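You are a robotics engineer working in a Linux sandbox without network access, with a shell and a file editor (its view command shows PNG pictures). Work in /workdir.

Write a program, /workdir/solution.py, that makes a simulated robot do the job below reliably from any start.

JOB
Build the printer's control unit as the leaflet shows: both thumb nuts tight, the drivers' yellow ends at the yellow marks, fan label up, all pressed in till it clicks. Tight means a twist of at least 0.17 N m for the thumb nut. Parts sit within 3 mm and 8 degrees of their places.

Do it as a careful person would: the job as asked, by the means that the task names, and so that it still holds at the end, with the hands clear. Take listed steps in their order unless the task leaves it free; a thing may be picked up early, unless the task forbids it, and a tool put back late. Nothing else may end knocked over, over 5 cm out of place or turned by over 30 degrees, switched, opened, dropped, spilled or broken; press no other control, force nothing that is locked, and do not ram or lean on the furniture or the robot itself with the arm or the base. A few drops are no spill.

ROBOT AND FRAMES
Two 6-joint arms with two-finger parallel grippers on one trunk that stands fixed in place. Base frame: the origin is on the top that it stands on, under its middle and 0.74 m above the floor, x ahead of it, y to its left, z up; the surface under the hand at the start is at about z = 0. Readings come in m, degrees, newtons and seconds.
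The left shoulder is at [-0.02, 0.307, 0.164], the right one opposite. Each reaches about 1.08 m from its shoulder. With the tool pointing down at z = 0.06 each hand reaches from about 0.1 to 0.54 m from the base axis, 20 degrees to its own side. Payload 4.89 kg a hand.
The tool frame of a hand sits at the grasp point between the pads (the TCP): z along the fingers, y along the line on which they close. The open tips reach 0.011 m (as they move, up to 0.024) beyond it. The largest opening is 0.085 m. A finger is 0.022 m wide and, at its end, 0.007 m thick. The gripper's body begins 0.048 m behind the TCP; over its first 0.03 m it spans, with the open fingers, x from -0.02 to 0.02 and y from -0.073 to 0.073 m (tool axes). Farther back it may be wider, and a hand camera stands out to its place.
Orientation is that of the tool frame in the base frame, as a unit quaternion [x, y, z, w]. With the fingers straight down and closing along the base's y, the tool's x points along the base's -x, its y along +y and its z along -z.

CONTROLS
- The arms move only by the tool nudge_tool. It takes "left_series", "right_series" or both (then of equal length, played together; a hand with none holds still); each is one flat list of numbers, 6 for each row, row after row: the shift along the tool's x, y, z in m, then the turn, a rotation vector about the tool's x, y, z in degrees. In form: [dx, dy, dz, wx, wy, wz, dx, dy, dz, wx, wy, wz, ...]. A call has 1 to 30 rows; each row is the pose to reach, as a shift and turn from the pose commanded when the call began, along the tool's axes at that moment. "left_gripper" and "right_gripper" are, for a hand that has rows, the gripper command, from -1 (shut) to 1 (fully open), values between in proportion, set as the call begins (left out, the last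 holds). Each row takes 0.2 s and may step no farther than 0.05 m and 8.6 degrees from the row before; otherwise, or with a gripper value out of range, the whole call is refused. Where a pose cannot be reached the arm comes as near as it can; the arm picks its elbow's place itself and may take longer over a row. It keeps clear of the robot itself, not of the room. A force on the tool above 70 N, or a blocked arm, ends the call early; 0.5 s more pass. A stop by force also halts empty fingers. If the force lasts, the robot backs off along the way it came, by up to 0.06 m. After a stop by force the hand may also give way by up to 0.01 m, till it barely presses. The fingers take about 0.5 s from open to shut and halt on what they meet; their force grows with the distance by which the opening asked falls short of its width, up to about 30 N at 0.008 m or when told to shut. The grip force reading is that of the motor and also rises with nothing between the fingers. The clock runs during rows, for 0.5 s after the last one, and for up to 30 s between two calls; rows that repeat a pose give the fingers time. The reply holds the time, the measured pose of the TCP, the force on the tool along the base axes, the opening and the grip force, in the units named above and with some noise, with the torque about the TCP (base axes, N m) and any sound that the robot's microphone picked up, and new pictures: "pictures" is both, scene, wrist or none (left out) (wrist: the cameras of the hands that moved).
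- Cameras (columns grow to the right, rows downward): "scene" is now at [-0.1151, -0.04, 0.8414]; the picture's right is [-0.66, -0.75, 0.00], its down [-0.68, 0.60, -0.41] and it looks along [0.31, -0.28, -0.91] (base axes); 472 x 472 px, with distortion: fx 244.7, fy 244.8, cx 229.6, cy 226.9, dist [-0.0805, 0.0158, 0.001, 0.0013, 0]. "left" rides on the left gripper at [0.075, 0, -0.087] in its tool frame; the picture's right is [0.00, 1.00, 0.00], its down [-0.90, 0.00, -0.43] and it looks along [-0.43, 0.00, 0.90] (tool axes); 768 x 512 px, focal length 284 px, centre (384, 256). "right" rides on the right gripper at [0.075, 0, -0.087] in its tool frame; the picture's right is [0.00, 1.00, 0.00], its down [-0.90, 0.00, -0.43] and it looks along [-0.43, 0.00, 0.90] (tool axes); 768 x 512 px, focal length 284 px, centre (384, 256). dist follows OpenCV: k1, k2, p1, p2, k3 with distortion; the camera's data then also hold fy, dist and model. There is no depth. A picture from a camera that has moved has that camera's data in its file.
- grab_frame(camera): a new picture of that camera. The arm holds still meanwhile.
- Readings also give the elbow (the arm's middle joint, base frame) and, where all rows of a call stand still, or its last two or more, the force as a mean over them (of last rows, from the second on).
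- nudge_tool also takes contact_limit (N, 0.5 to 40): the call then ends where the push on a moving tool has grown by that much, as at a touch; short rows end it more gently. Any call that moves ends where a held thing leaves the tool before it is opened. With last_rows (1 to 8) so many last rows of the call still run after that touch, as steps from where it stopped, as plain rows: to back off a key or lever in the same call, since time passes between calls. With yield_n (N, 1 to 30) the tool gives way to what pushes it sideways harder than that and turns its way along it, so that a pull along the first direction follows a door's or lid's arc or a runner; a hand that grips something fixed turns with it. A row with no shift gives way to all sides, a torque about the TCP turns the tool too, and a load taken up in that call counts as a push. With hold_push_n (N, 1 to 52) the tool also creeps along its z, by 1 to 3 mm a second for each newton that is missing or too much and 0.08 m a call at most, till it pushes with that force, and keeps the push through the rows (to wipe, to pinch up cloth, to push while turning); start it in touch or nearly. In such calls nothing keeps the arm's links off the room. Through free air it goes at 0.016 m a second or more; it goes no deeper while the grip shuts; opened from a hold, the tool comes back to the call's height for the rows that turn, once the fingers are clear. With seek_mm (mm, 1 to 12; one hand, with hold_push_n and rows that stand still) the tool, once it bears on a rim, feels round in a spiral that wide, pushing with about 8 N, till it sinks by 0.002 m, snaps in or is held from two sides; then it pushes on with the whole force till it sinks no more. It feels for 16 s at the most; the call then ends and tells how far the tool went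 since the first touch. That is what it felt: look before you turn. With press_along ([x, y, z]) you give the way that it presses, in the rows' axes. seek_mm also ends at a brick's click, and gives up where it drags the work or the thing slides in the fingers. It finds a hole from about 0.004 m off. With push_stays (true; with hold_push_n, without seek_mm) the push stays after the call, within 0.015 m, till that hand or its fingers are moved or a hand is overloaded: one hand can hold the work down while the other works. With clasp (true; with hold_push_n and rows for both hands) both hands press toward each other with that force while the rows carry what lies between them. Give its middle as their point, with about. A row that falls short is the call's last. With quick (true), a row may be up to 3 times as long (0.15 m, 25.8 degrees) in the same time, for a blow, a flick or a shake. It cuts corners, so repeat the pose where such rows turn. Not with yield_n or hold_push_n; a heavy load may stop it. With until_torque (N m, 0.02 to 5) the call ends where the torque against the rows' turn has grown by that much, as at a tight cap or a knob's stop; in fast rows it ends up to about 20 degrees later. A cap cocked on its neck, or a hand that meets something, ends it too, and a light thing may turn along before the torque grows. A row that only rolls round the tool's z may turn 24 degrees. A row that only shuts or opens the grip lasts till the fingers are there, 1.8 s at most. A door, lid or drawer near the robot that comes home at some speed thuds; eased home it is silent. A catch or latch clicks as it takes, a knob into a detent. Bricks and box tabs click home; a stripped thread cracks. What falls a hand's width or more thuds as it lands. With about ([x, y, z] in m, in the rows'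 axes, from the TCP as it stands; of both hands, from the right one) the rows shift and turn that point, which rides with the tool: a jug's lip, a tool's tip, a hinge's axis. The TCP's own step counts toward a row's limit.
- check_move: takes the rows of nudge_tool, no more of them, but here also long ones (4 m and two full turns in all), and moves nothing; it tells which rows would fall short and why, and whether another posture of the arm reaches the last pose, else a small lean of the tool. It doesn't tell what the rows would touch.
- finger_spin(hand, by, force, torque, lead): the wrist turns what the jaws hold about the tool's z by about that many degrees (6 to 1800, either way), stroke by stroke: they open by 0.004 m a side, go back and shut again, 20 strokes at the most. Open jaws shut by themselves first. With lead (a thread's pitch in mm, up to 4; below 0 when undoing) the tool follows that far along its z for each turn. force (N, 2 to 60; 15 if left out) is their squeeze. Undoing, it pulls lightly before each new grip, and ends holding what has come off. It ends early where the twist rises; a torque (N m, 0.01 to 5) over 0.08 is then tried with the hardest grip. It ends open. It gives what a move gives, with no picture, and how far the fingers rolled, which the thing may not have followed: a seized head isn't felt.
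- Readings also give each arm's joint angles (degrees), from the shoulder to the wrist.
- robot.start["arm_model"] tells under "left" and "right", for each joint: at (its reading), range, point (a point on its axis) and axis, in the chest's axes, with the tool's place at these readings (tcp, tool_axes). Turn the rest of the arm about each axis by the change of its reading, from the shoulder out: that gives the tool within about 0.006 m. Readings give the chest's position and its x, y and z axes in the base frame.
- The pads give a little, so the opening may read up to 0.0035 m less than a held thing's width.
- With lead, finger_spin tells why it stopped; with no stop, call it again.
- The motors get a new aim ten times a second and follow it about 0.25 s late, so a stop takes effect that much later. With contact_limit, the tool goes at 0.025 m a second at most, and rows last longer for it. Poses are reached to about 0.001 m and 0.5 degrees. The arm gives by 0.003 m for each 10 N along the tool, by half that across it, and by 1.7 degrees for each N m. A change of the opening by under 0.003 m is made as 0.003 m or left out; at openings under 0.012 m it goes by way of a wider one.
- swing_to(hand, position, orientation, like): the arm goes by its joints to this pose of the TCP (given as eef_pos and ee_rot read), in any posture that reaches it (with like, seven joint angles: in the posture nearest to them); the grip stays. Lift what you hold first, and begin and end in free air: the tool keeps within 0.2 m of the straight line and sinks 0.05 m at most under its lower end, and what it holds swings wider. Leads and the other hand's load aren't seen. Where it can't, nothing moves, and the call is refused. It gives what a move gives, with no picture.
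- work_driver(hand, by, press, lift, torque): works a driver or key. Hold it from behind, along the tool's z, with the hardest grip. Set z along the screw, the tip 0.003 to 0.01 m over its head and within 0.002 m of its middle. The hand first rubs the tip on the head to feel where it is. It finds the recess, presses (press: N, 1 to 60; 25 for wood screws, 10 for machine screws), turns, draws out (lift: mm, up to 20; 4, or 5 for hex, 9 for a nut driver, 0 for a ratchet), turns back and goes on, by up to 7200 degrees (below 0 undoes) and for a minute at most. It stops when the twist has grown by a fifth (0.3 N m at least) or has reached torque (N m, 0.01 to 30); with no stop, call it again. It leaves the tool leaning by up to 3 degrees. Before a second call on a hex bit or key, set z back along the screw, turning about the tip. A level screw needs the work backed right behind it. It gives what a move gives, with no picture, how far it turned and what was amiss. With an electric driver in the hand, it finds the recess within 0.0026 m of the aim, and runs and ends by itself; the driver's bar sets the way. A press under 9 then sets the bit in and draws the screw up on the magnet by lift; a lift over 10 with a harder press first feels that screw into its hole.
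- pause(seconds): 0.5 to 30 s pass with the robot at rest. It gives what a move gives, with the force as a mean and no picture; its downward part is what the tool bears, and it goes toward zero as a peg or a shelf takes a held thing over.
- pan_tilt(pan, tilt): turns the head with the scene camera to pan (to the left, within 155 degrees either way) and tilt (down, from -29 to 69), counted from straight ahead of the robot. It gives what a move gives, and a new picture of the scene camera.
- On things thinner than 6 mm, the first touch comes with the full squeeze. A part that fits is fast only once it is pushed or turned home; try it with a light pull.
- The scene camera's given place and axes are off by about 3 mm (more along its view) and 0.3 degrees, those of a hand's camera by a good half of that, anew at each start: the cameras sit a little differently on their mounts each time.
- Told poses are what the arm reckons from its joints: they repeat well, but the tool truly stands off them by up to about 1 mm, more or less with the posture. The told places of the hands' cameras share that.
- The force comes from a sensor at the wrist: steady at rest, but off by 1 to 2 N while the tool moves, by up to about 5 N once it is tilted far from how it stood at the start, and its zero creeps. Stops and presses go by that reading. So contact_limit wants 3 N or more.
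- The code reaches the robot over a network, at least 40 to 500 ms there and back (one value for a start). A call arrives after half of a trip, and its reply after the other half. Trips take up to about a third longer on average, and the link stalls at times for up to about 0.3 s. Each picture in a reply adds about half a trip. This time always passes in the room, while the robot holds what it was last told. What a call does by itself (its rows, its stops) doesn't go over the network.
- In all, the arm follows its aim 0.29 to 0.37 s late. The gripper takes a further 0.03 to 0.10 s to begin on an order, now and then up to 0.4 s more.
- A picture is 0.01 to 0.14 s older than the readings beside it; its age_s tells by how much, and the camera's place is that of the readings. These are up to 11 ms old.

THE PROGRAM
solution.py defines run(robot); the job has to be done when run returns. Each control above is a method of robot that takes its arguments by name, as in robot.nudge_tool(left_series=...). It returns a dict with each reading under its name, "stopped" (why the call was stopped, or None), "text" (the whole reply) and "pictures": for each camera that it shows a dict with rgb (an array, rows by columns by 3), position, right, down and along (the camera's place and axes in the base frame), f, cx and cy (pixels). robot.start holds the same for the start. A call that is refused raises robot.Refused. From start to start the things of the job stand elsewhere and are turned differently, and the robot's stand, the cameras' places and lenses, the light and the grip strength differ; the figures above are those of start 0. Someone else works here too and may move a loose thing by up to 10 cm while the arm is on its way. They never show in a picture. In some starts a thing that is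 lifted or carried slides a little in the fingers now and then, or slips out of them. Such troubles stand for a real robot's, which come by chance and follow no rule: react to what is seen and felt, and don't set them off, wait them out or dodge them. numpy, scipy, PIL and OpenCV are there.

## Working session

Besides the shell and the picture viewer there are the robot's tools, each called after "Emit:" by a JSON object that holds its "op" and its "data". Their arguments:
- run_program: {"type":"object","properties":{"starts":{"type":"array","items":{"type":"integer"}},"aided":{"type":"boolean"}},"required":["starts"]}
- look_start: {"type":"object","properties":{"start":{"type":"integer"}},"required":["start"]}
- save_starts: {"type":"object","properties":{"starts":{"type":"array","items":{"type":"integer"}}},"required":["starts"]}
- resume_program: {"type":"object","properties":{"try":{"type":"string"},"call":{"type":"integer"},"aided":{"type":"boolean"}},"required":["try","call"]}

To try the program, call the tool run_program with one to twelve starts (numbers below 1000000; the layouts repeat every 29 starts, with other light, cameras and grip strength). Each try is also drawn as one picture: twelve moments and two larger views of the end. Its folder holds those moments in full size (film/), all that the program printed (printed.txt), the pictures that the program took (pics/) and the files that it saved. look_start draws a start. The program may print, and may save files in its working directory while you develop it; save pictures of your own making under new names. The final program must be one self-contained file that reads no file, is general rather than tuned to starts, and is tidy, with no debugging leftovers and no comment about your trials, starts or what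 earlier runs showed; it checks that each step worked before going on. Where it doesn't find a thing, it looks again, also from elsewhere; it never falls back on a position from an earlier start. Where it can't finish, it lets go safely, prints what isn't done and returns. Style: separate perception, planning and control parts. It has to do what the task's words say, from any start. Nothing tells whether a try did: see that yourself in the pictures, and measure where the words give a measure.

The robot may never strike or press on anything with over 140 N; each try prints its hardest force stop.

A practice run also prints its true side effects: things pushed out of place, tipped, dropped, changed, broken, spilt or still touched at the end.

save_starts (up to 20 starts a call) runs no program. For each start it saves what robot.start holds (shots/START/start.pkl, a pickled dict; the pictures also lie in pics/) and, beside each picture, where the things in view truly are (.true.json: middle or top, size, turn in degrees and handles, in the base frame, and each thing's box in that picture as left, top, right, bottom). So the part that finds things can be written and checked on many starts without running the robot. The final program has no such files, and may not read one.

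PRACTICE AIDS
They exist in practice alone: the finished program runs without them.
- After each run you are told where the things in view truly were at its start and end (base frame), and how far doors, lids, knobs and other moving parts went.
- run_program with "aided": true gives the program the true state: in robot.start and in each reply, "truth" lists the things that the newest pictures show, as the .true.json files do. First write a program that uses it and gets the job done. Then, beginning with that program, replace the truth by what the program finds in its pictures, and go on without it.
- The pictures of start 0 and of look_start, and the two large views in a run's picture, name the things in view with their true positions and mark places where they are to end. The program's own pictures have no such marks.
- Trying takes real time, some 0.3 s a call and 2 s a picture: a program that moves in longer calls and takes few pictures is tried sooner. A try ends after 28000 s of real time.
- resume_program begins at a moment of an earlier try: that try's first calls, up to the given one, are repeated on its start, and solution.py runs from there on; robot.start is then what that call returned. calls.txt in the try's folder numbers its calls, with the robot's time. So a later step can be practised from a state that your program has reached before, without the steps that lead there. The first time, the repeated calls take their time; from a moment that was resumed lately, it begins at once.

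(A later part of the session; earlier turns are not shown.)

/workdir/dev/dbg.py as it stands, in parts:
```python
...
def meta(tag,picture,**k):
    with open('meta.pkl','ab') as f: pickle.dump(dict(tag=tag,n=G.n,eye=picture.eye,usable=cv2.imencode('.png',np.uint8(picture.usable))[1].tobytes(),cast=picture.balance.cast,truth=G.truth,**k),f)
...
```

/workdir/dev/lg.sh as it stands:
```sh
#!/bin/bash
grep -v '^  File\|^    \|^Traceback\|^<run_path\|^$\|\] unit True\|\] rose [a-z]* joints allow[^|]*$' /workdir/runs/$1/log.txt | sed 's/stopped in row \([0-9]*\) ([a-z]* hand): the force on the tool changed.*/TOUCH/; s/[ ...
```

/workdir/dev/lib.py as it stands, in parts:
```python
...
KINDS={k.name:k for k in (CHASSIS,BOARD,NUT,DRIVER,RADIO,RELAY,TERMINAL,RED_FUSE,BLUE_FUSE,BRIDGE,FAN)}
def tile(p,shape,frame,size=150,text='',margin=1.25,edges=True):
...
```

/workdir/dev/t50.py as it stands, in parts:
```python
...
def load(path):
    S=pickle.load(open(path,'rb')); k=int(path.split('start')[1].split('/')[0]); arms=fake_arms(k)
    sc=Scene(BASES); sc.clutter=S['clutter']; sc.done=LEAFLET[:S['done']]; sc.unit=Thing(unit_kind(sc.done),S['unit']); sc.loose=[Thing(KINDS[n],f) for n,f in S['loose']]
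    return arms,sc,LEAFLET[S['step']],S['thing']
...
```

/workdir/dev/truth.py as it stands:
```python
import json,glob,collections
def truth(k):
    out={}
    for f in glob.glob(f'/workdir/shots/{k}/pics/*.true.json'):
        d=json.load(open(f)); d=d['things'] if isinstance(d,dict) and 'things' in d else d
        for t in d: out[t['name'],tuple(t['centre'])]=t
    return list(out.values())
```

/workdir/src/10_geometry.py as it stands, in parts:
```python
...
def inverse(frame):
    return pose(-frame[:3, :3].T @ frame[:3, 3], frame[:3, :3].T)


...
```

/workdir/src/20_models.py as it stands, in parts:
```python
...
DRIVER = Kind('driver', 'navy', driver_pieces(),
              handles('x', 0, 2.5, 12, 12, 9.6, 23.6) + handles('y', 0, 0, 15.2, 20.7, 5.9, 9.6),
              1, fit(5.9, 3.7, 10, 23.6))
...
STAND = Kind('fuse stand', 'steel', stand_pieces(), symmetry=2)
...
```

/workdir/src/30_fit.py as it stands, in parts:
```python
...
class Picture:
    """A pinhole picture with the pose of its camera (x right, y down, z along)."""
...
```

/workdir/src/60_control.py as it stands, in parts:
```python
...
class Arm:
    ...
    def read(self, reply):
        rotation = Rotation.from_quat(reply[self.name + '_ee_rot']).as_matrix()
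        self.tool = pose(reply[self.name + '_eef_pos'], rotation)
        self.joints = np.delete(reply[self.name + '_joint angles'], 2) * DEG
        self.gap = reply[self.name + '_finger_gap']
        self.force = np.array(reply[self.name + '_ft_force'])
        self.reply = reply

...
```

```bash
cd /workdir; cat src/10_geometry.py dev/dbg.py dev/x9.py dev/guard.py dev/lib.py dev/build.sh
```

```text
import functools
import itertools
import re
from collections import Counter, namedtuple

import cv2
import numpy as np
from scipy import ndimage
from scipy.spatial.transform import Rotation

MM = 1e-3
DEG = np.pi / 180
UP = np.array([0.0, 0.0, 1.0])


# =============================================================================
# Geometry: poses are 4 x 4 matrices, lengths are metres, angles radians
# =============================================================================

def unit(v):
    return np.asarray(v, float) / np.linalg.norm(v)


def pose(position=(0, 0, 0), rotation=None):
    out = np.eye(4)
    out[:3, 3] = position
    if rotation is not None:
        out[:3, :3] = rotation
    return out


def turn(axis, angle):
    """Rotation about the x (0), y (1) or z (2) axis."""
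    out, i, j = np.eye(3), (axis + 1) % 3, (axis + 2) % 3
    out[i, i] = out[j, j] = np.cos(angle)
    out[j, i] = np.sin(angle)
    out[i, j] = -out[j, i]
    return out


def flat_pose(x, y, z, yaw):
    return pose((x, y, z), turn(2, yaw))


def yaw_of(frame):
    return np.arctan2(frame[1, 0], frame[0, 0])


def wrap(angle):
    return (angle + np.pi) % (2 * np.pi) - np.pi


def inverse(frame):
    return pose(-frame[:3, :3].T @ frame[:3, 3], frame[:3, :3].T)


def apply(frame, points):
    return np.asarray(points) @ frame[:3, :3].T + frame[:3, 3]


def shifted(frame, offset):
    return pose(frame[:3, 3] + offset, frame[:3, :3])


def axes_from(z, y):
    z = unit(z)
    y = unit(y - z * np.dot(y, z))
    return np.column_stack([np.cross(y, z), y, z])


def angle_between(a, b):
    return np.arccos(np.clip((np.trace(a[:3, :3].T @ b[:3, :3]) - 1) / 2, -1, 1))


def distance(a, b):
    return np.linalg.norm(a[:3, 3] - b[:3, 3])


def twisted(frame, twist, centre):
    """The frame shifted by twist[:3] and turned by twist[3:] about a point."""
    rotation = Rotation.from_rotvec(twist[3:]).as_matrix()
    return pose(centre - rotation @ centre + twist[:3], rotation) @ frame


Piece = namedtuple('Piece', 'material outline z0 z1')


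def block(material, x, y, width, depth, z0, z1):
    """An upright box; all measures in mm."""
    corners = np.array([(-1, -1), (1, -1), (1, 1), (-1, 1)]) * (width / 2, depth / 2)
    return [Piece(material, (corners + (x, y)) * MM, z0 * MM, z1 * MM)]


def rod(material, x, y, radius, z0, z1, sides=12):
    """An upright round or hexagonal rod; all measures in mm."""
    angles = np.arange(sides) * 2 * np.pi / sides
    corners = radius * np.column_stack([np.cos(angles), np.sin(angles)])
    return [Piece(material, (corners + (x, y)) * MM, z0 * MM, z1 * MM)]


def socket(material, x, y, width, depth, z0, z1, wall):
    """Four walls round an opening; all measures in mm."""
    pieces = block(material + ' floor', x, y, width - 2 * wall, depth - 2 * wall, z0, z0 + 0.3)
    for side in (-1, 1):
        pieces += block(material, x + side * (width - wall) / 2, y, wall, depth, z0, z1)
        pieces += block(material, x, y + side * (depth - wall) / 2, width - 2 * wall, wall, z0, z1)
    return pieces


class Shape:
    """Upright prisms. Faces of one material that look the same way share a shade."""

    def __init__(self, pieces):
        self.pieces = pieces
        vertices, normals, outlines, shade_of, shades = [], [], [], [], {}
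        for piece in pieces:
            n, first = len(piece.outline), len(vertices)
            vertices += [(x, y, z) for z in (piece.z0, piece.z1) for x, y in piece.outline]
            faces = [(range(n, 2 * n), UP)]
            if piece.z1 - piece.z0 > 0.35 * MM:
                faces.append((range(n), -UP))
                for i in range(n):
                    j = (i + 1) % n
                    dx, dy = piece.outline[j] - piece.outline[i]
                    faces.append(((i, j, n + j, n + i), unit((dy, -dx, 0))))
            for corners, normal in faces:
                key = piece.material, tuple(np.round(normal * 2.2).astype(int))
                shade_of.append(shades.setdefault(key, len(shades) + 1))
                outlines.append(first + np.array(corners))
                normals.append(normal)
        self.vertices, self.normals, self.shade_of = np.array(vertices), np.array(normals), np.array(shade_of)
        most = max(map(len, outlines))
        self.faces = np.array([outline.take(range(most), mode='clip') for outline in outlines])
        self.anchors = self.vertices[self.faces[:, 0]]
        self.materials = np.array(['open'] + [material.split()[0] for material, _ in shades])
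        self.low, self.high = self.vertices.min(0), self.vertices.max(0)
        self.centre = (self.low + self.high) / 2
        self.radius = np.linalg.norm(self.high - self.low) / 2
        volumes = [cv2.contourArea(np.float32(p.outline / MM)) * (p.z1 - p.z0) for p in pieces]
        self.mass_centre = np.average([(*p.outline.mean(0), (p.z0 + p.z1) / 2) for p in pieces], 0, volumes)
# development wrappers: tiles of fits and a log of what was decided
TILES=[]
def _u8(x): return (np.clip(x,0,1)*255).astype(np.uint8)
def tile(p,shape,frame,size=200,text='',margin=1.4):
    l,t,r,b=p.window(shape,frame,2,clip=False); h=min(int(max(r-l,b-t)*margin/2)+2,384); cu,cv=np.clip(((l+r)//2,(t+b)//2),0,(768,512))
    w=(cu-h,cv-h,cu+h,cv+h); f=max(1,int(np.ceil(size/(2*h))))
    M=np.array([[f,0,-w[0]*f+(f-1)/2],[0,f,-w[1]*f+(f-1)/2]],float)
    im=cv2.warpAffine(cv2.LUT(p.rgb,_u8((np.arange(256)/255)**0.7)),M,(2*h*f,2*h*f),flags=cv2.INTER_CUBIC)
    sh,_=p.draw(shape,frame,w,f); e=(sh!=np.roll(sh,1,0))|(sh!=np.roll(sh,1,1))
    im[e]=(im[e]*0.5+np.array([255,0,255])*0.5).astype(np.uint8)
    im=cv2.resize(im,(size,size),interpolation=cv2.INTER_AREA)
    cv2.putText(im,text,(2,11),0,0.38,(255,255,0),1); return im
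def keep(name,im):
    TILES.append(1); cv2.imwrite(f'T{G.n:04d}_{len(TILES):03d}_{name}.jpg',im[...,::-1],[cv2.IMWRITE_JPEG_QUALITY,93])
def rel(a,b):
    d=inverse(a)@b; return f'{np.round(d[:3,3]*1e3,1)} {np.round(Rotation.from_matrix(d[:3,:3]).as_rotvec(degrees=True),1)}'
def note(*a): log(f'[{G.n} {G.clock:.0f}s]',*a)

def meta(tag,picture,**k):
    with open('meta.pkl','ab') as f: pickle.dump(dict(tag=tag,n=G.n,eye=picture.eye,usable=cv2.imencode('.png',np.uint8(picture.usable))[1].tobytes(),cast=picture.balance.cast,truth=G.truth,**k),f)
def wrap_method(cls,name):
    def deco(f):
        old=getattr(cls,name); setattr(cls,name,lambda self,*a,**k: f(old,self,*a,**k))
    return deco
def near_truth(c,r=0.012):
    T=[t for t in (G.truth or []) if np.linalg.norm(np.array(t['centre'][:2])-c[:2])<r]
    return [(t['name'],np.round((np.array(t['centre'])-c)*1e3,1).tolist(),t.get('tilt')) for t in T]
@wrap_method(Arm,'picture')
def _(old,self):
    p=old(self); meta('pic',p,hand=self.name,tool=self.tool,gap=self.gap); return p
@wrap_method(Thing,'relocate')
def _(old,self,colourings,reach,trust):
    before=self.frame; s=old(self,colourings,reach,trust); kind=self.kind
    t=f'{kind.name[:6]} L{s.likeness:.2f} A{s.agreement:.2f} B{s.bareness:.2f}'; c=apply(s.frame,kind.shape.centre)
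    note('see' if trust else 'examine',t,'OK' if s.is_convincing else 'NO',np.round(c,4),np.round(s.frame[2,:3],2),rel(before,kind.nearest_twin(s.frame,before)),near_truth(c))
    meta('see',colourings[-1].picture,kind=kind.name,before=before,frame=s.frame,raised=self.raised,views=len(colourings))
    keep('see',tile(colourings[-1].picture,kind.shape,s.frame,200,f'{G.n} '+t)); return s
_fih=fit_in_hand
def fit_in_hand(kind,picture,tool,guess,up):
    f=_fih(kind,picture,tool,guess,up); g=guess if f is None else f; l=Overlay(picture,kind.marks,tool@g).likeness()
    note('inhand',kind.name,'NONE' if f is None else '',round(l,2),rel(np.eye(4),pose(g[:3,3]-guess[:3,3],g[:3,:3]@guess[:3,:3].T)))
    meta('hand',picture,kind=kind.name,tool=tool,expected=guess,up=up,frame=f)
    keep('hand',tile(picture,kind.shape,tool@g,200,f'{G.n} {l:.2f}')); return f
@wrap_method(Thing,'refit')
def _(old,self,picture):
    before=self.frame; t=time.time(); ok=old(self,picture); l=Overlay(picture,self.kind.marks,self.frame).likeness(); B=BOARD_ON_CHASSIS if self.kind is not STAND else np.eye(4)
    note('refit',self.kind.name,ok,round(l,2),rel(before@B,self.frame@B),'z',round(self.frame[2,3]*1e3,1),f'{time.time()-t:.1f}s')
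    meta('refit',picture,kind=self.kind.name,before=before,frame=self.frame,done=len(CELL.scene.done))
    keep('unit',tile(picture,self.kind.marks,self.frame,500,f'{G.n} {l:.2f}',1.0)); return ok
def dump(planner):
    sc=CELL.scene; th=planner.thing
    pickle.dump(dict(clutter=sc.clutter,unit=sc.unit.frame,done=len(sc.done),kind=th.kind.name,thing=th.frame,raised=th.raised,seats=planner.seats,loose=[(t.kind.name,t.frame) for t in sc.loose if t is not th],joints=[a.joints for a in CELL.arms]),open(f'state{G.n}.pkl','wb'))
@wrap_method(TransferPlanner,'next_transfer')
def _(old,self,shunned=()):
    t=time.time(); tr=old(self,shunned)
    if tr is None: note('NOPLAN',self.kind.name,self.thing.centre,f'{time.time()-t:.1f}s'); dump(self)
    else: note('plan',self.kind.name,tr.arm.name,'final' if tr.final else 'table','ROUGH'*tr.grasp.rough,'lean',round(lean_of(self.thing.frame@tr.grasp.frame)/DEG),round(lean_of(tr.target@tr.grasp.frame)/DEG),'w',round(tr.grasp.width*1e3,1),'area',round(tr.grasp.area*1e6),tr.target[:2,3],f'{time.time()-t:.1f}s')
    return tr
@wrap_method(Cell,'pick')
def _(old,self,planner,transfer):
    ok=old(self,planner,transfer); note('picked' if ok else 'REPLAN',transfer.arm.gap); return ok
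@wrap_method(Cell,'survey')
def _(old,self):
    global CELL
    CELL=self; t=time.time(); old(self); note('survey',self.scene.unit.frame[:3,3],round(yaw_of(self.scene.unit.frame)/DEG),[t.kind.name for t in self.scene.loose],f'{time.time()-t:.0f}s')
@wrap_method(Cell,'let_go')
def _(old,self,room):
    h=self.hold; note('let_go',h.kind.name,'foot z',round(apply(h.arm.tool@h.frame,h.kind.shape.vertices)[:,2].min()*1e3,1),'F',h.arm.force); old(self,room)
@wrap_method(Cell,'bear_on')
def _(old,self,step):
    arm,tool=old(self,step); note('bear',step.kind.name,arm.name,None if tool is None else round((arm.tool[2,3]-tool[2,3])*1e3,1),'gap',arm.gap); return arm,tool
@wrap_method(Hold,'feed')
def _(old,self,seat,short):
    self.seat=seat; n=G.n; ok=old(self,seat,short); note('feed',self.kind.name,ok,'short',round(short*1e3,1),'calls',G.n-n,rel(seat,self.arm.tool@self.frame),'tool',np.round(inverse(self.arm.tool)[:3,:3]@((self.arm.tool@self.frame)[:3,3]-seat[:3,3])*(1e3,1e3,0),1)); return ok
@wrap_method(Hold,'feel_round')
def _(old,self):
    rim=self.arm.tool; n=G.n; h=self.height_over(self.seat); ok=old(self); a=rim[:3,1]; d=self.arm.tool[:3,3]-rim[:3,3]
    note('feel',self.kind.name,ok,'rim',round(h*1e3,1),'probes',G.n-n,'moved',np.round(np.array([d@np.cross(UP,a),d@a,d[2]])*1e3,1),'F',self.arm.force); return ok
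@wrap_method(Hold,'is_walled')
def _(old,self):
    h=self.height_over(self.seat); ok=old(self); note('walled',ok,round(h*1e3,1)); return ok
@wrap_method(Arm,'press')
def _(old,self,forces):
    z=self.tool; n=G.n; old(self,forces); note('press',forces,'calls',G.n-n-1,'click',self.clicked,'moved',np.round((self.tool-z)[:3,3]*1e3,1),'gap',self.gap)
@wrap_method(Arm,'spin')
def _(old,self,*a):
    z=self.tool; n=G.n; ok=old(self,*a); note('spin',ok,'calls',G.n-n,'moved',np.round((self.tool-z)[:3,3]*1e3,1),self.reply['stopped']); return ok
@wrap_method(Task,'carry_out')
def _(old,self):
    note('=====',self.kind.name,f'wall {time.time()-G.t0:.0f} cpu {time.process_time():.0f} mem {mem()}'); ok=old(self); note('result',ok); return ok
_T=Trouble.__init__
def _ti(self,*a): _T(self,*a); note('TROUBLE',*a,[f.name for f in traceback.extract_stack()[-7:-1] if f.name not in('_','<lambda>')])
Trouble.__init__=_ti
def guard(robot,calls,wall):
    global G
    G=Guard(robot,calls,wall); return G
_run=run
SEEN=set()
@wrap_method(Task,'secure')
def _(old,self):
    if self.is_fast and self.kind not in SEEN and self.kind not in (BOARD,NUT):
        SEEN.add(self.kind); arm,tool=self.cell.bear_on(self.step); arm.clicked=False
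        if tool is not None: arm.press([36])
        arm.line(shifted(arm.aim,UP*0.02))
    return old(self)
Task.ATTEMPTS=4
def run(robot):
    import cProfile,os
    pr=cProfile.Profile(time.process_time); log(os.environ.get('OMP_NUM_THREADS'),os.environ.get('OPENBLAS_NUM_THREADS'),cv2.getNumThreads()); cv2.setNumThreads(1)
    try: pr.runcall(_run,guard(robot,1100,2400)) if robot.start['left_eef_pos'][0]>0.56 and robot.start['right_eef_pos'][0]>0.5 else _run(guard(robot,1100,2400))
    except SystemError: print('guard')
    except Exception: log(traceback.format_exc()); print(traceback.format_exc()[-300:])
    try: pr.dump_stats('prof')
    except Exception: pass


import time, pickle, sys, traceback
class Guard:
    def __init__(s,r,calls,wall):
        s.r=r; s.left=calls; s.t0=time.time(); s.wall=wall; s.start=r.start; s.Refused=r.Refused; s.n=0; s.truth=r.start.get('truth'); s.clock=0
        s.f=open('calls.log','w')
    def __getattr__(s,n):
        def f(**k):
            s.left-=1; s.n+=1
            if s.left<0 or time.time()-s.t0>s.wall or mem()>330: raise SystemError('guard')
            t=time.time(); o=getattr(s.r,n)(**k); s.clock=o.get('clock',s.clock)
            if o.get('truth'): s.truth=o['truth']
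            kk={a:(f'{len(b)//6} rows '+str(np.round(b[-6:],4).tolist()) if a.endswith('series') else b) for a,b in k.items()}
            s.f.write(f'#{s.n} {n} {kk} wall {time.time()-t:.1f} total {time.time()-s.t0:.0f}\n'+'\n'.join('    '+l for l in o['text'].split('\n') if 'joint' not in l and 'elbow' not in l and 'chest' not in l and 'head pan' not in l)+'\n'); s.f.flush()
            return o
        return f
LOG=open('log.txt','w')
def log(*a):
    print(*a,file=LOG); LOG.flush()
np.set_printoptions(precision=4,suppress=True,linewidth=170)
def pack(p): return ((p.rgb*255+.5).astype(np.uint8),p.eye,p.focal,p.centre,p.usable)
import sys,json,glob,time,pickle,os
sys.path.insert(0,'/workdir/dev')
import vw
from truth import truth
for _f in sorted(glob.glob('/workdir/src/*.py')): exec(compile(open(_f).read(),_f,'exec'))
np.set_printoptions(precision=3,suppress=True,linewidth=170)
def start(k): return pickle.load(open(f'/workdir/shots/{k}/start.pkl','rb'))
def unpack(t): return Picture(t[0],t[1],t[2],t[3],t[4])
def data(path):
    D=[(tag,h,unpack(p),S,e) for tag,h,p,S,e in pickle.load(open(path,'rb'))]; B={'left':WhiteBalance(),'right':WhiteBalance()}
    for d in D: d[2].usable=d[2].usable&~d[2].behind(d[3]); d[2].balance=B[d[1]]; B[d[1]].learn(d[2])
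    return D
def u8(x): return (np.clip(x,0,1)*255).astype(np.uint8)
CHASSIS=unit_kind([])
KINDS={k.name:k for k in (CHASSIS,BOARD,NUT,DRIVER,RADIO,RELAY,TERMINAL,RED_FUSE,BLUE_FUSE,BRIDGE,FAN)}
def tile(p,shape,frame,size=150,text='',margin=1.25,edges=True):
    l,t,r,b=p.window(shape,frame,2,clip=False); h=int(max(r-l,b-t)*margin/2)+2; cu,cv=(l+r)//2,(t+b)//2
    w=(cu-h,cv-h,cu+h,cv+h); f=max(1,int(np.ceil(size/(2*h))))
    M=np.array([[f,0,-w[0]*f+(f-1)/2],[0,f,-w[1]*f+(f-1)/2]],float)
    im=cv2.warpAffine(u8((p.rgb/255.)**0.8),M,(2*h*f,2*h*f),flags=cv2.INTER_CUBIC)
    if edges:
        sh,_=p.draw(shape,frame,w,f); e=(sh!=np.roll(sh,1,0))|(sh!=np.roll(sh,1,1))
        im[e]=(im[e]*0.45+np.array([255,0,255])*0.55).astype(np.uint8)
    im=cv2.resize(im,(size,size),interpolation=cv2.INTER_AREA)
    cv2.putText(im,text,(2,10),0,0.35,(255,255,0),1); return im
def survey_data(k):
    D=[d for d in data(sorted(glob.glob(f'/workdir/runs/0[01][8923]_start{k}/data.pkl'))[-1]) if d[0]=='survey']; T={}
    for t in truth(k)+[t for d in D if isinstance(d[4],list) for t in d[4]]: T[t['name'],tuple(t['centre'])]=t
    return [d[2] for d in D],list(T.values())
TRUE_NAME={'board':'control board','thumb nut':'thumb nut','driver':'stepper driver','radio':'radio module','relay':'relay','terminal block':'terminal block','red fuse':'blade fuse','blue fuse':'blade fuse','fan bridge':'fan bridge','fan':'board fan'}
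class FakeRobot:
    def __init__(s,k): s.start=start(k); s.Refused=Exception
def fake_arms(k):
    r=FakeRobot(k); a,b=Arm(r,'left'),Arm(r,'right'); a.other,b.other=b,a
    for x in (a,b): x.joints=x.park_joints; x.tool=x.aim=x.chain.tool(x.joints)
    return a,b
BASES=[np.array((0.06,0.42,0.164)),np.array((0.06,-0.42,0.164))]
#!/bin/bash
# usage: build.sh [dev script]
cd /workdir
if [ -z "$1" ]; then cat src/*.py > solution.py; else cat src/*.py dev/guard.py dev/dbg.py "$1" > solution.py; fi
python -c "import ast;ast.parse(open('/workdir/solution.py').read())"; wc -l solution.py
```

```bash
cd /workdir; dev/lg.sh 015_start116 190 | head -150
```

```text
1 1 2
[0 0s] ===== board wall 1 cpu 1 mem 65
[12 47s] refit chassis True 0.78 [-10.9 0.4 -1.3] [0.1 -0.5 0.4] z -0.3 4.9s
[12 47s] survey [0.3111 -0.4882 -0.0003] -90 ['board', 'fan bridge', 'fuse stand'] 73s
[12 47s] plan board left final lean 20 20 w 16.0 area 282 [0.3112 -0.4381] 5.2s
[14 61s] see board L0.72 A0.64 B1.00 OK [0.1014 -0.2241 0.0133] [0. -0. 1.] [0.9 -0.2 -0.2] [-0.1 -0.1 -0.1] [('control board', [0.6, -0.9, 0.7], 0)]
[18 74s] picked 0.0161
[19 77s] inhand board 0.67 [-0.5 0.5 -0.2] [0. 0. 0.]
[19 77s] refit chassis True 0.95 [-0.2 -0.7 2.] [-0.1 0.4 -0.1] z 1.3 1.6s
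[20 81s] inhand board 0.67 [-0.2 0.6 -0.] [0. 0. 0.]
[20 81s] refit chassis True 0.91 [-0.2 -0.4 -2.1] [-0. 0. -0.] z -0.8 1.1s
[22 88s] feed board True short 0.0 calls 1 [0.6 0.6 1.3] [0.1 0. 0.1] tool [1. -0.6 -0.]
[24 91s] press [8] calls 1 click False moved [0. -0.5 0.] gap 0.0161
[24 91s] let_go board foot z 13.7 F [0.5 0. 1.7]
[26 94s] result True
[26 94s] ===== thumb nut wall 143 cpu 27 mem 126
[27 97s] examine thumb L0.72 A0.64 B1.00 OK [0.4471 -0.3026 0.0091] [0. 0. 1.] [-1.2 -0.4 0.] [0. 0. 0.4] [('thumb nut', [0.9, -0.4, -0.1], 0)]
[27 97s] plan thumb nut left final lean 0 0 w 23.6 area 159 [0.2675 -0.3594] 1.2s
[29 104s] see thumb L0.95 A0.19 B0.99 OK [0.4479 -0.3031 0.0091] [0. 0. 1.] [0.5 -0.7 0.] [0. 0. 0.2] [('thumb nut', [0.1, 0.1, -0.1], 0)]
[33 111s] picked 0.024
[34 114s] inhand thumb nut 0.78 [-0.6 0.2 -0.] [0. 0. 0.]
[34 114s] refit chassis True 0.7 [0.8 -0.1 -0.5] [0.1 -1.5 0.2] z -0.0 3.6s
[35 118s] inhand thumb nut 0.7 [-0.5 0.3 -0.] [0. 0. 0.]
[35 118s] refit chassis True 0.65 [0.7 -0.1 1.5] [-0.2 1.4 0.] z 0.2 2.6s
[39 127s] feel thumb nut True rim 11.7 probes 2 moved [-0. -0.3 -1.7] F [-0.1 0.7 0.1]
[40 129s] feed thumb nut True short 0.0 calls 4 [-0.4 0.3 5.4] [-0.1 -0. -0.2] tool [0.2 -0.4 -0.]
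[43 298s] spin True calls 3 moved [-0.1 0. -6.3] the twist at the wrist rose to the torque asked for
[47 306s] bear thumb nut left 0.5 gap 0.0
[48 308s] result True
[48 308s] ===== thumb nut wall 429 cpu 34 mem 137
[49 312s] examine thumb L0.85 A0.66 B1.00 OK [0.5016 -0.3591 0.0091] [0. 0. 1.] [-0.9 -1.5 0.] [0. 0. -8.2] [('thumb nut', [0.4, 0.1, -0.1], 0)]
[49 312s] plan thumb nut right final lean 0 0 w 23.6 area 159 [0.3529 -0.5171] 0.5s
[51 323s] see thumb L0.94 A0.46 B0.98 OK [0.5023 -0.3583 0.0091] [0. 0. 1.] [0.6 0.9 0.] [0. 0. 4.] [('thumb nut', [-0.3, -0.7, -0.1], 0)]
[55 330s] picked 0.0235
[56 333s] inhand thumb nut 0.92 [0.4 -0.1 0.1] [0. 0. 0.]
[56 333s] refit chassis True 0.53 [-0.9 1.1 -0.5] [0.4 0.1 -0.3] z -0.4 5.8s
[57 341s] inhand thumb nut 0.88 [0.6 -0.3 0.1] [0. 0. 0.]
[57 341s] refit chassis True 0.53 [-0.2 -0.1 0.2] [-0. -0. 0.1] z -0.2 7.0s
[59 352s] feed thumb nut True short 0.0 calls 1 [-0.3 -0. 5.4] [0. 0.1 -0.1] tool [0.2 -0.1 -0.]
[62 510s] spin True calls 3 moved [-2.2 1.2 -6.5] the twist at the wrist rose to the torque asked for
[66 519s] bear thumb nut right 0.3 gap 0.0
[67 520s] result True
[67 520s] ===== driver wall 722 cpu 51 mem 137
[68 524s] examine driver L0.71 A0.48 B0.98 OK [0.2334 -0.7327 0.0073] [0.99 0. -0.11] [-0. -0.1 -0.4] [-1. -0. 0.1] [('stepper driver', [-0.4, -0.3, -0.3], 97)]
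[68 524s] plan driver right table lean 41 56 w 20.7 area 26 [0.25 -0.721] 1.0s
[69 530s] see driver L0.89 A0.42 B0.99 OK [0.2343 -0.7321 0.0073] [0.99 0. -0.11] [0. -1. 0.4] [0. 0. -0.] [('stepper driver', [-1.3, -0.9, -0.3], 97)]
[73 538s] picked 0.0204
[74 542s] inhand driver 0.56 [-0.3 -0.8 0.1] [0. 0. 0.]
[76 548s] let_go driver foot z 0.6 F [-0.3 0.1 1.3]
[78 550s] plan driver right final lean 0 0 w 12.0 area 154 [0.3422 -0.3741] 0.2s
[80 555s] see driver L0.68 A0.38 B0.99 OK [0.2496 -0.721 0.0118] [0. 0. 1.] [0.4 0. 0.] [0. 0. 1.4] [('stepper driver', [0.4, -1.0, 0.2], 0)]
[84 563s] picked 0.012
[85 566s] inhand driver 0.46 [-0.9 0.2 -0.1] [0. 0. 0.]
[85 566s] refit chassis True 0.69 [-0.3 -1.8 -0.2] [-0.5 0.1 0.8] z -0.4 1.4s
[86 570s] inhand driver 0.48 [5.1 0.3 -2.] [0. 20.5 0.]
[86 570s] refit chassis True 0.64 [-0.2 0.1 0.3] [0. -0.1 0.] z -0.1 1.7s
[86 570s] TROUBLE the driver has slid too far in the fingers ['carry_out', 'move_on', 'seat_part', 'insert']
[87 576s] inhand driver 0.61 [-0.3 -0. 0.] [0. 0. 0.]
[89 582s] let_go driver foot z -0.1 F [0.1 0.2 1.3]
[106 629s] refit chassis True 0.69 [0.1 0.4 -0.2] [0.1 -0.2 0.] z -0.2 0.7s
[106 629s] survey [0.3094 -0.4874 -0.0002] -89 ['fan bridge', 'fuse stand'] 46s
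[107 633s] examine driver L0.67 A0.32 B1.00 OK [0.2503 -0.7247 0.0118] [0. 0. 1.] [0.8 -0.2 0.] [0. 0. -1.4] [('stepper driver', [-0.3, -0.3, 0.2], 0)]
[107 633s] plan driver right final lean 0 0 w 12.0 area 154 [0.3393 -0.373] 0.1s
[108 636s] see driver L0.69 A0.35 B0.99 OK [0.2502 -0.7247 0.0118] [0. 0. 1.] [0.1 -0. 0.] [0. 0. 1.2] [('stepper driver', [-0.2, -0.3, 0.2], 0)]
[112 643s] picked 0.012
[113 647s] inhand driver 0.44 [-0.6 0.2 -0.1] [0. 0. 0.]
[113 647s] refit chassis True 0.67 [0.2 0.3 0.2] [0. 0.2 -0.1] z -0.3 1.0s
[114 650s] inhand driver 0.39 [-0.5 0. -0.] [0. 0. 0.]
[114 650s] refit chassis True 0.65 [0.1 -0. 0.1] [0.1 -0.1 -0.] z -0.1 1.4s
[117 657s] feel driver True rim 7.0 probes 1 moved [-0.2 0.4 -2.2] F [-3.2 1.3 1.]
[120 660s] walled True 3.4
[120 660s] feed driver True short 0.0 calls 5 [-0.2 0.2 3.5] [-0.3 -0.1 0.1] tool [-0.2 0.2 -0.]
[123 664s] press [14, 24, 34, 44] calls 2 click True moved [-0.6 -0.3 -1.3] gap 0.012
[123 664s] let_go driver foot z 19.5 F [-0.5 0.7 1.9]
[128 674s] bear driver right 0.2 gap 0.0
[130 678s] press [36] calls 1 click False moved [0.1 0. 0.] gap 0.0
[131 679s] result True
[131 679s] ===== driver wall 920 cpu 72 mem 174
[132 683s] examine driver L0.70 A0.57 B0.98 OK [0.3442 -0.7423 0.0073] [0.99 0. -0.11] [0. -0.5 0.2] [-0.7 0. 0.1] [('stepper driver', [-0.2, -0.7, -0.3], 97)]
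[132 683s] plan driver right table lean 41 56 w 20.7 area 26 [0.298 -0.721] 0.3s
[133 688s] see driver L0.92 A0.47 B1.00 OK [0.3445 -0.7417 0.0073] [0.99 0. -0.11] [0. -0.5 0.] [0.5 0. -0.1] [('stepper driver', [-0.5, -1.3, -0.3], 97)]
[137 696s] picked 0.0204
[138 700s] inhand driver 0.57 [-0.5 -0.9 0.1] [0. 0. 0.]
[140 705s] let_go driver foot z 0.1 F [-1. 0. 0.6]
[142 708s] plan driver right final lean 0 0 w 12.0 area 154 [0.3399 -0.4029] 0.2s
[145 717s] see driver L0.43 A0.20 B1.00 NO [0.2978 -0.7222 0.0118] [0. 0. 1.] [0.2 1.2 0.] [0. 0. 1.4] [('stepper driver', [-0.8, -0.8, 0.2], 0)]
[146 719s] examine driver L0.56 A0.53 B1.00 OK [0.2983 -0.722 0.0118] [0. 0. 1.] [-0.3 1. 0.] [0. 0. -0.1] [('stepper driver', [-1.3, -1.0, 0.2], 0)]
[150 727s] picked 0.012
[152 734s] inhand driver 0.63 [-3. -0. -0.7] [0. -24.3 0.]
[152 734s] refit chassis True 0.72 [-0.8 -0.7 -0.4] [0. -0.2 -0.1] z -0.2 1.2s
[152 734s] TROUBLE the driver has slid too far in the fingers ['carry_out', 'move_on', 'seat_part', 'insert']
[154 743s] inhand driver 0.59 [-0.2 -1.1 0.] [0. 0. 0.]
[156 748s] let_go driver foot z -0.0 F [-0.3 -0.1 1.3]
[174 801s] refit chassis True 0.65 [-0. -0.1 1.] [-0.1 -0.1 0.1] z -0.1 0.7s
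[174 801s] survey [0.3097 -0.4871 -0.0001] -89 ['fan bridge', 'fuse stand'] 54s
[175 805s] examine driver L0.67 A0.32 B1.00 OK [0.2969 -0.721 0.0118] [0. 0. 1.] [0.6 -0.3 0.] [0. 0. -1.2] [('stepper driver', [0.1, -1.0, 0.2], 0)]
[175 805s] plan driver right final lean 0 0 w 12.0 area 154 [0.34 -0.4022] 0.1s
[176 809s] see driver L0.35 A0.03 B1.00 NO [0.2975 -0.7222 0.0118] [0. 0. 1.] [-0.6 1.1 -0.] [0. 0. 4.6] [('stepper driver', [-0.5, 0.2, 0.2], 0)]
[177 811s] examine driver L0.51 A0.49 B1.00 NO [0.2978 -0.721 0.0118] [0. 0. 1.] [-0.9 -0. -0.] [0. 0. 0.7] [('stepper driver', [-0.8, -1.0, 0.2], 0)]
[179 818s] examine driver L0.47 A0.43 B0.99 NO [0.2971 -0.7209 0.0118] [0. 0. 1.] [-0.2 -0.1 0.] [0. 0. 2.3] [('stepper driver', [-0.1, -1.1, 0.2], 0)]
[179 818s] TROUBLE the driver is not where it was ['carry_out', 'move_on', 'pick']
[194 867s] refit chassis True 0.7 [0.3 -0.3 1.] [0.1 0.1 0.1] z -0.2 0.7s
[194 867s] survey [0.3094 -0.487 -0.0002] -90 ['fan bridge', 'fuse stand'] 49s
[195 871s] examine driver L0.68 A0.32 B1.00 OK [0.2971 -0.7211 0.0118] [0. 0. 1.] [0.5 -0.4 0.] [0. 0. -2.8] [('stepper driver', [-0.1, -0.9, 0.2], 0)]
[195 871s] plan driver right final lean 0 0 w 12.0 area 154 [0.3398 -0.4022] 0.1s
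[196 875s] see driver L0.70 A0.38 B0.99 OK [0.2969 -0.7208 0.0118] [0. 0. 1.] [0.1 -0.2 0.] [0. 0. 2.4] [('stepper driver', [0.1, -1.2, 0.2], 0)]
[200 882s] picked 0.012
[201 886s] inhand driver 0.54 [-1.2 0.3 -0.2] [0. 0. 0.]
[201 886s] refit chassis True 0.71 [0.3 0.5 -0.1] [-0.1 0.1 -0.] z -0.3 0.8s
[202 889s] inhand driver 0.44 [-1.1 0.3 -0.2] [0. 0. 0.]
[202 889s] refit chassis True 0.65 [-0.1 0.1 0.2] [0.1 0.1 -0.] z -0.2 1.2s
[204 894s] feed driver True short 0.0 calls 1 [0.3 0.1 1.7] [-0. -0.1 0.2] tool [-0.1 -0.3 -0.]
[207 898s] press [14, 24, 34, 44] calls 2 click True moved [-0.3 0.1 -1.] gap 0.012
[207 898s] let_go driver foot z 18.0 F [-0.4 0. 1.1]
[209 901s] result True
[209 901s] ===== driver wall 1192 cpu 108 mem 179
[210 905s] examine driver L0.71 A0.48 B1.00 OK [0.395 -0.7263 0.0073] [0.99 0. -0.11] [0. 0. 0.2] [0.7 -0. -0.1] [('stepper driver', [0.0, -0.7, -0.3], 97)]
[210 905s] plan driver right table lean 41 56 w 20.7 area 26 [0.314 -0.721] 0.3s
[212 911s] see driver L0.88 A0.33 B1.00 OK [0.3954 -0.7268 0.0073] [0.99 0. -0.11] [0. -0.6 0.3] [-0.2 0. 0.] [('stepper driver', [-0.4, -0.2, -0.3], 97)]
[216 919s] picked 0.0204
[218 926s] inhand driver 0.6 [-0.1 -0.9 0.2] [0. 0. 0.]
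[220 931s] let_go driver foot z 0.1 F [-1.3 0.5 0.1]
[222 934s] plan driver right final lean 0 0 w 12.0 area 154 [0.3406 -0.4321] 0.2s
[225 943s] see driver L0.44 A0.15 B1.00 NO [0.3142 -0.7214 0.0118] [0. 0. 1.] [-0.2 0.4 0.] [0. 0. 1.] [('stepper driver', [-0.2, -0.6, 0.2], 0)]
[226 945s] examine driver L0.53 A0.49 B1.00 NO [0.3144 -0.721 0.0118] [0. 0. 1.] [-0.4 0.1 0.] [0. 0. -0.6] [('stepper driver', [-0.4, -1.0, 0.2], 0)]
[227 950s] examine driver L0.52 A0.42 B1.00 NO [0.3142 -0.7213 0.0118] [0. 0. 1.] [-0.2 0.3 0.] [0. 0. 0.2] [('stepper driver', [-0.2, -0.7, 0.2], 0)]
[227 950s] TROUBLE the driver is not where it was ['carry_out', 'move_on', 'pick']
[242 997s] refit chassis True 0.67 [-0. 0.3 -0.2] [0.1 -0.2 0.] z 0.0 0.5s
[242 997s] survey [0.3098 -0.487 0.] -90 ['fan bridge', 'fuse stand'] 46s
[243 1000s] examine driver L0.53 A0.43 B1.00 NO [0.3136 -0.7214 0.0118] [0. 0. 1.] [0.5 -0.2 0.] [0. 0. -1.9] [('stepper driver', [0.4, -0.6, 0.2], 0)]
[244 1005s] examine driver L0.56 A0.40 B1.00 OK [0.3138 -0.721 0.0118] [0. 0. 1.] [0.2 -0.6 0.] [0. 0. 0.] [('stepper driver', [0.2, -1.0, 0.2], 0)]
[244 1005s] plan driver right final lean 0 0 w 12.0 area 154 [0.3404 -0.4316] 0.2s
[246 1013s] see driver L0.38 A0.11 B1.00 NO [0.3139 -0.7221 0.0118] [0. 0. 1.] [-0. 1.1 0.] [0. 0. 1.4] [('stepper driver', [0.1, 0.1, 0.2], 0)]
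[247 1016s] examine driver L0.51 A0.49 B1.00 NO [0.3143 -0.721 0.0118] [0. 0. 1.] [-0.4 0. 0.] [0. 0. -1.8] [('stepper driver', [-0.3, -1.0, 0.2], 0)]
[248 1020s] examine driver L0.48 A0.41 B1.00 NO [0.314 -0.7213 0.0118] [0. 0. 1.] [-0.2 0.3 0.] [0. 0. -1.4] [('stepper driver', [-0.0, -0.7, 0.2], 0)]
[248 1020s] TROUBLE the driver is not where it was ['carry_out', 'move_on', 'pick']
[263 1068s] refit chassis True 0.71 [-0.2 0.1 0.] [0.2 0. -0.] z -0.0 0.6s
[263 1068s] survey [0.3096 -0.4871 -0.] -90 ['fan bridge', 'fuse stand'] 48s
[264 1072s] examine driver L0.53 A0.48 B1.00 NO [0.3137 -0.7215 0.0118] [0. 0. 1.] [0.4 -0.3 0.] [0. 0. -0.6] [('stepper driver', [0.3, -0.5, 0.2], 0)]
[265 1076s] examine driver L0.55 A0.42 B0.99 OK [0.3141 -0.721 0.0118] [0. 0. 1.] [-0.1 -0.8 0.] [0. 0. 1.] [('stepper driver', [-0.1, -1.0, 0.2], 0)]
[265 1076s] plan driver right final lean 0 0 w 12.0 area 154 [0.3402 -0.4318] 0.2s
[266 1082s] see driver L0.69 A0.35 B1.00 OK [0.3135 -0.7213 0.0118] [0. 0. 1.] [0.6 0.3 0.] [0. 0. -0.3] [('stepper driver', [0.5, -0.7, 0.2], 0)]
[270 1090s] picked 0.012
[271 1093s] inhand driver 0.41 [-0.8 0.1 -0.1] [0. 0. 0.]
[271 1093s] refit chassis True 0.61 [0.2 0.4 -0.1] [-0. -0.1 -0.1] z -0.1 3.5s
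[272 1099s] inhand driver 0.37 [-0.7 0.2 -0.1] [0. 0. 0.]
[272 1099s] refit chassis True 0.57 [0.1 0.1 0.] [0. -0. 0.] z -0.0 4.7s
[274 1108s] feed driver True short 0.0 calls 1 [0. -0.3 1.9] [0.1 -0.1 0.2] tool [0.3 -0. -0.]
[277 1112s] press [14, 24, 34, 44] calls 2 click True moved [-0.5 -0.1 -1.2] gap 0.012
[277 1112s] let_go driver foot z 17.9 F [-0.6 0.8 0.7]
```

```bash
cd /workdir; cat dev/tiles.py; python dev/tiles.py 015_start116 80 272 '*_[sh][ea]*' 200 7; ls runs/015_start116/pics | head -20
```

```text
import sys,cv2,glob,numpy as np
# tiles.py run lo hi [pattern] [size] [cols]
r,lo,hi=sys.argv[1],int(sys.argv[2]),int(sys.argv[3]); pat=sys.argv[4] if len(sys.argv)>4 else ''; size=int(sys.argv[5]) if len(sys.argv)>5 else 200; n=int(sys.argv[6]) if len(sys.argv)>6 else 6
fs=[f for f in sorted(glob.glob(f'/workdir/runs/{r}/T*.jpg')) if lo<=int(f.split('/')[-1][1:5])<=hi and any(p in f.split('/')[-1] for p in pat.split(','))]
ims=[cv2.resize(cv2.imread(f),(size,size),interpolation=cv2.INTER_AREA) for f in fs]
while len(ims)%n: ims.append(np.zeros_like(ims[0]))
cv2.imwrite('/workdir/v/a.png',np.vstack([np.hstack(ims[i:i+n]) for i in range(0,len(ims),n)]))
000_left.json
000_left.png
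000_right.json
000_right.png
000_scene.json
000_scene.png
002_left.json
002_left.png
004_left.json
004_left.png
005_left.json
005_left.png
007_left.json
007_left.png
010_right.json
010_right.png
012_right.json
012_right.png
013_right.json
013_right.pngTraceback (most recent call last):
  File "/workdir/dev/tiles.py", line 7, in <module>
    cv2.imwrite('/workdir/v/a.png',np.vstack([np.hstack(ims[i:i+n]) for i in range(0,len(ims),n)]))
                                   ~~~~~~~~~^^^^^^^^^^^^^^^^^^^^^^^^^^^^^^^^^^^^^^^^^^^^^^^^^^^^^^
    return _nx.concatenate(arrs, 0, dtype=dtype, casting=casting)
           ~~~~~~~~~~~~~~~^^^^^^^^^^^^^^^^^^^^^^^^^^^^^^^^^^^^^^^
ValueError: need at least one array to concatenate
```

View /workdir/v/a.png

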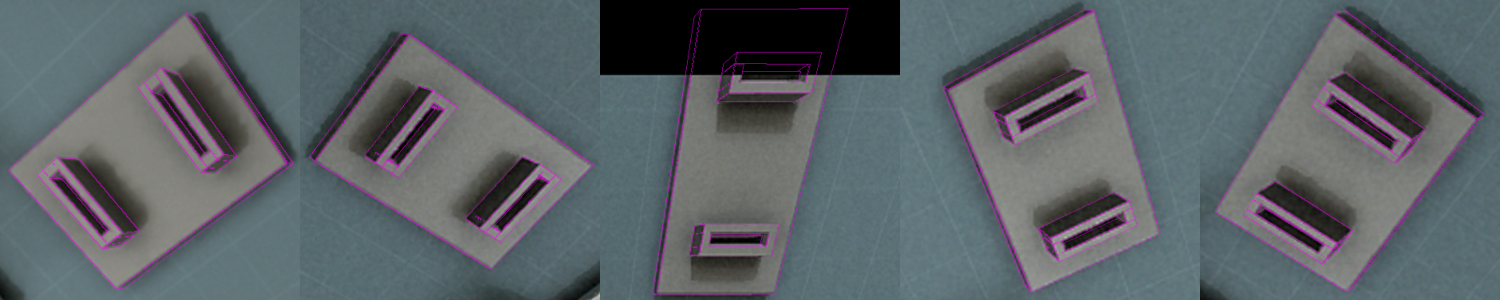

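```bash
cd /workdir; python dev/tiles.py 015_start116 80 272 see,hand 190 8
```

```text
(no output)
```

View /workdir/v/a.png

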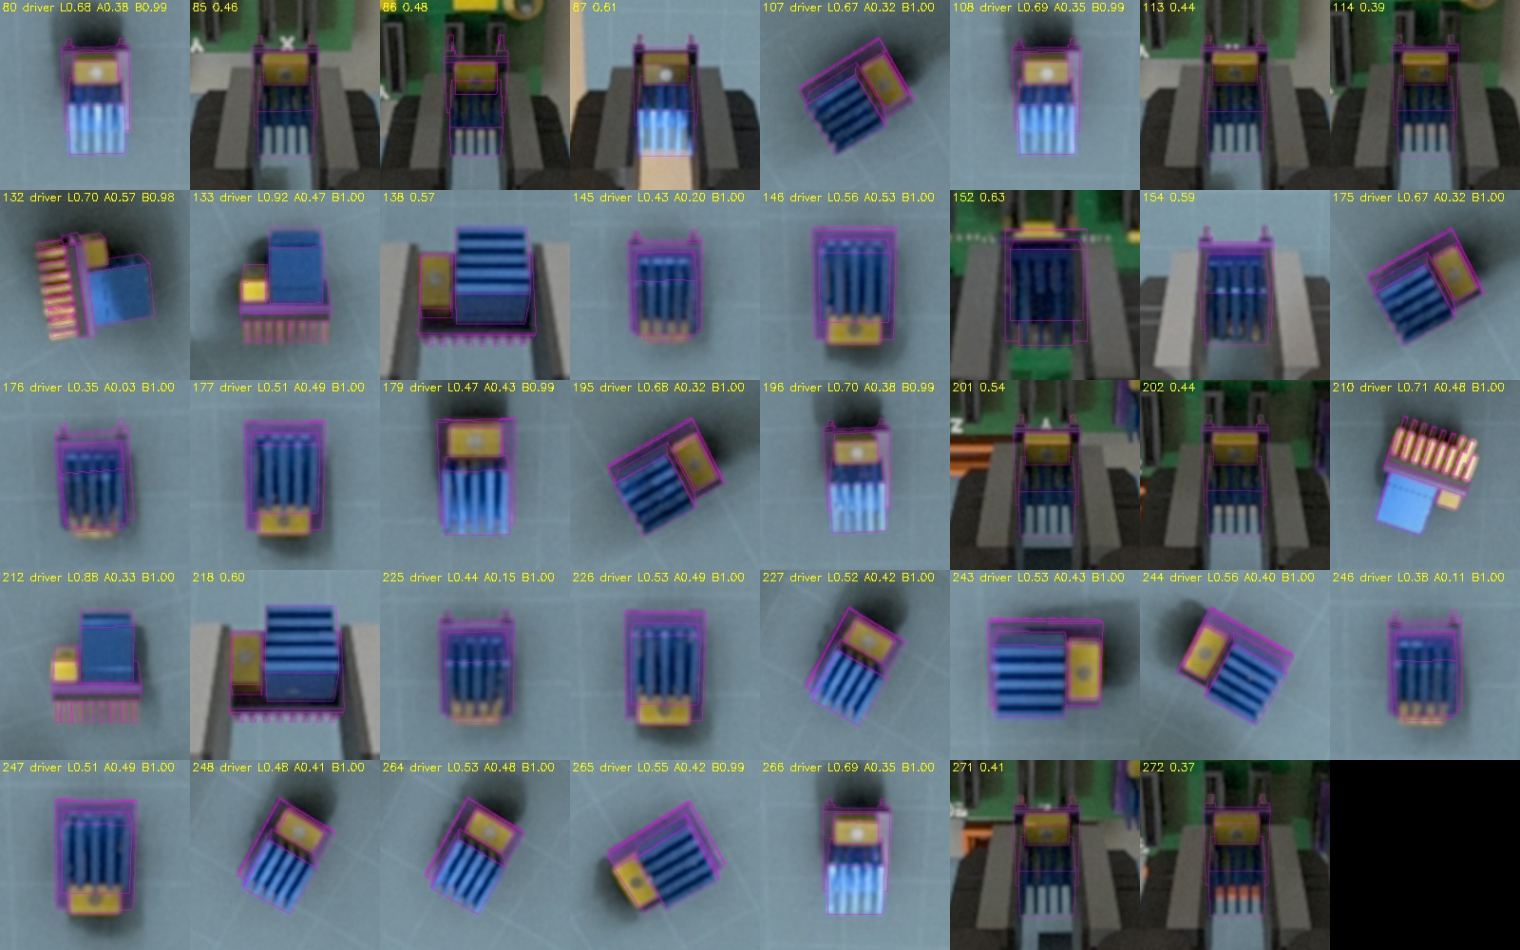

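```bash
cd /workdir; cat > dev/rp.py <<'E'
# replay of the pictures of a run
exec(open('/workdir/dev/lib.py').read())
KINDS['fuse stand']=STAND
def metas(run):
    out=[]
    with open(f'/workdir/runs/{run}/meta.pkl','rb') as f:
        while True:
            try: out.append(pickle.load(f))
            except EOFError: break
    hand={m['n']:m['hand'] for m in out if m['tag']=='pic'}
    for m in out: m['run']=run; m['hand']=hand.get(m['n'])
    return out
class _B: pass
def pic(m):
    base=f"/workdir/runs/{m['run']}/pics/{m['n']:03d}_{m['hand']}"
    d=json.load(open(base+'.json')); rgb=cv2.imread(base+'.png')[...,::-1].copy()
    p=Picture(rgb,m['eye'],d['f'],np.array((d['cx'],d['cy']))-0.5,cv2.imdecode(np.frombuffer(m['usable'],np.uint8),0)>0)
    p.balance=_B(); p.balance.cast=m['cast']; return p
def sheet(ims,n,name='a'):
    ims=list(ims)
    while len(ims)%n: ims.append(np.zeros_like(ims[0]))
    cv2.imwrite(f'/workdir/v/{name}.png',np.vstack([np.hstack(ims[i:i+n]) for i in range(0,len(ims),n)])[...,::-1])
def rel(a,b):
    d=inverse(a)@b; return f'{np.round(d[:3,3]*1e3,1)} {np.round(Rotation.from_matrix(d[:3,:3]).as_rotvec(degrees=True),1)}'
RUNS=lambda n: sorted(os.path.basename(r) for r in glob.glob(f'/workdir/runs/{n}_start*'))
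E
cat runs/015_start116/pics/080_right.json | head -c 900; cat > dev/t70.py <<'E'
exec(open('/workdir/dev/rp.py').read())
M=metas('015_start116'); ims=[]
for m in M:
    if m['tag']=='hand' and m['n'] in (87,114,138,154,218): ims.append(tile(pic(m),DRIVER.shape,m['tool']@m['expected'],380,edges=False,margin=1.1))
    if m['tag']=='see' and m['n'] in (177,243,266): ims.append(tile(pic(m),DRIVER.shape,m['frame'],380,edges=False,margin=1.1))
sheet(ims,4)
E
python dev/t70.py
```

```text
cat: runs/015_start116/pics/080_right.json: No such file or directory
Traceback (most recent call last):
  File "/workdir/dev/t70.py", line 4, in <module>
    if m['tag']=='hand' and m['n'] in (87,114,138,154,218): ims.append(tile(pic(m),DRIVER.shape,m['tool']@m['expected'],380,edges=False,margin=1.1))
                                                                            ~~~^^^
  File "<string>", line 16, in pic
FileNotFoundError: [Errno 2] No such file or directory: '/workdir/runs/015_start116/pics/087_right.json'
```

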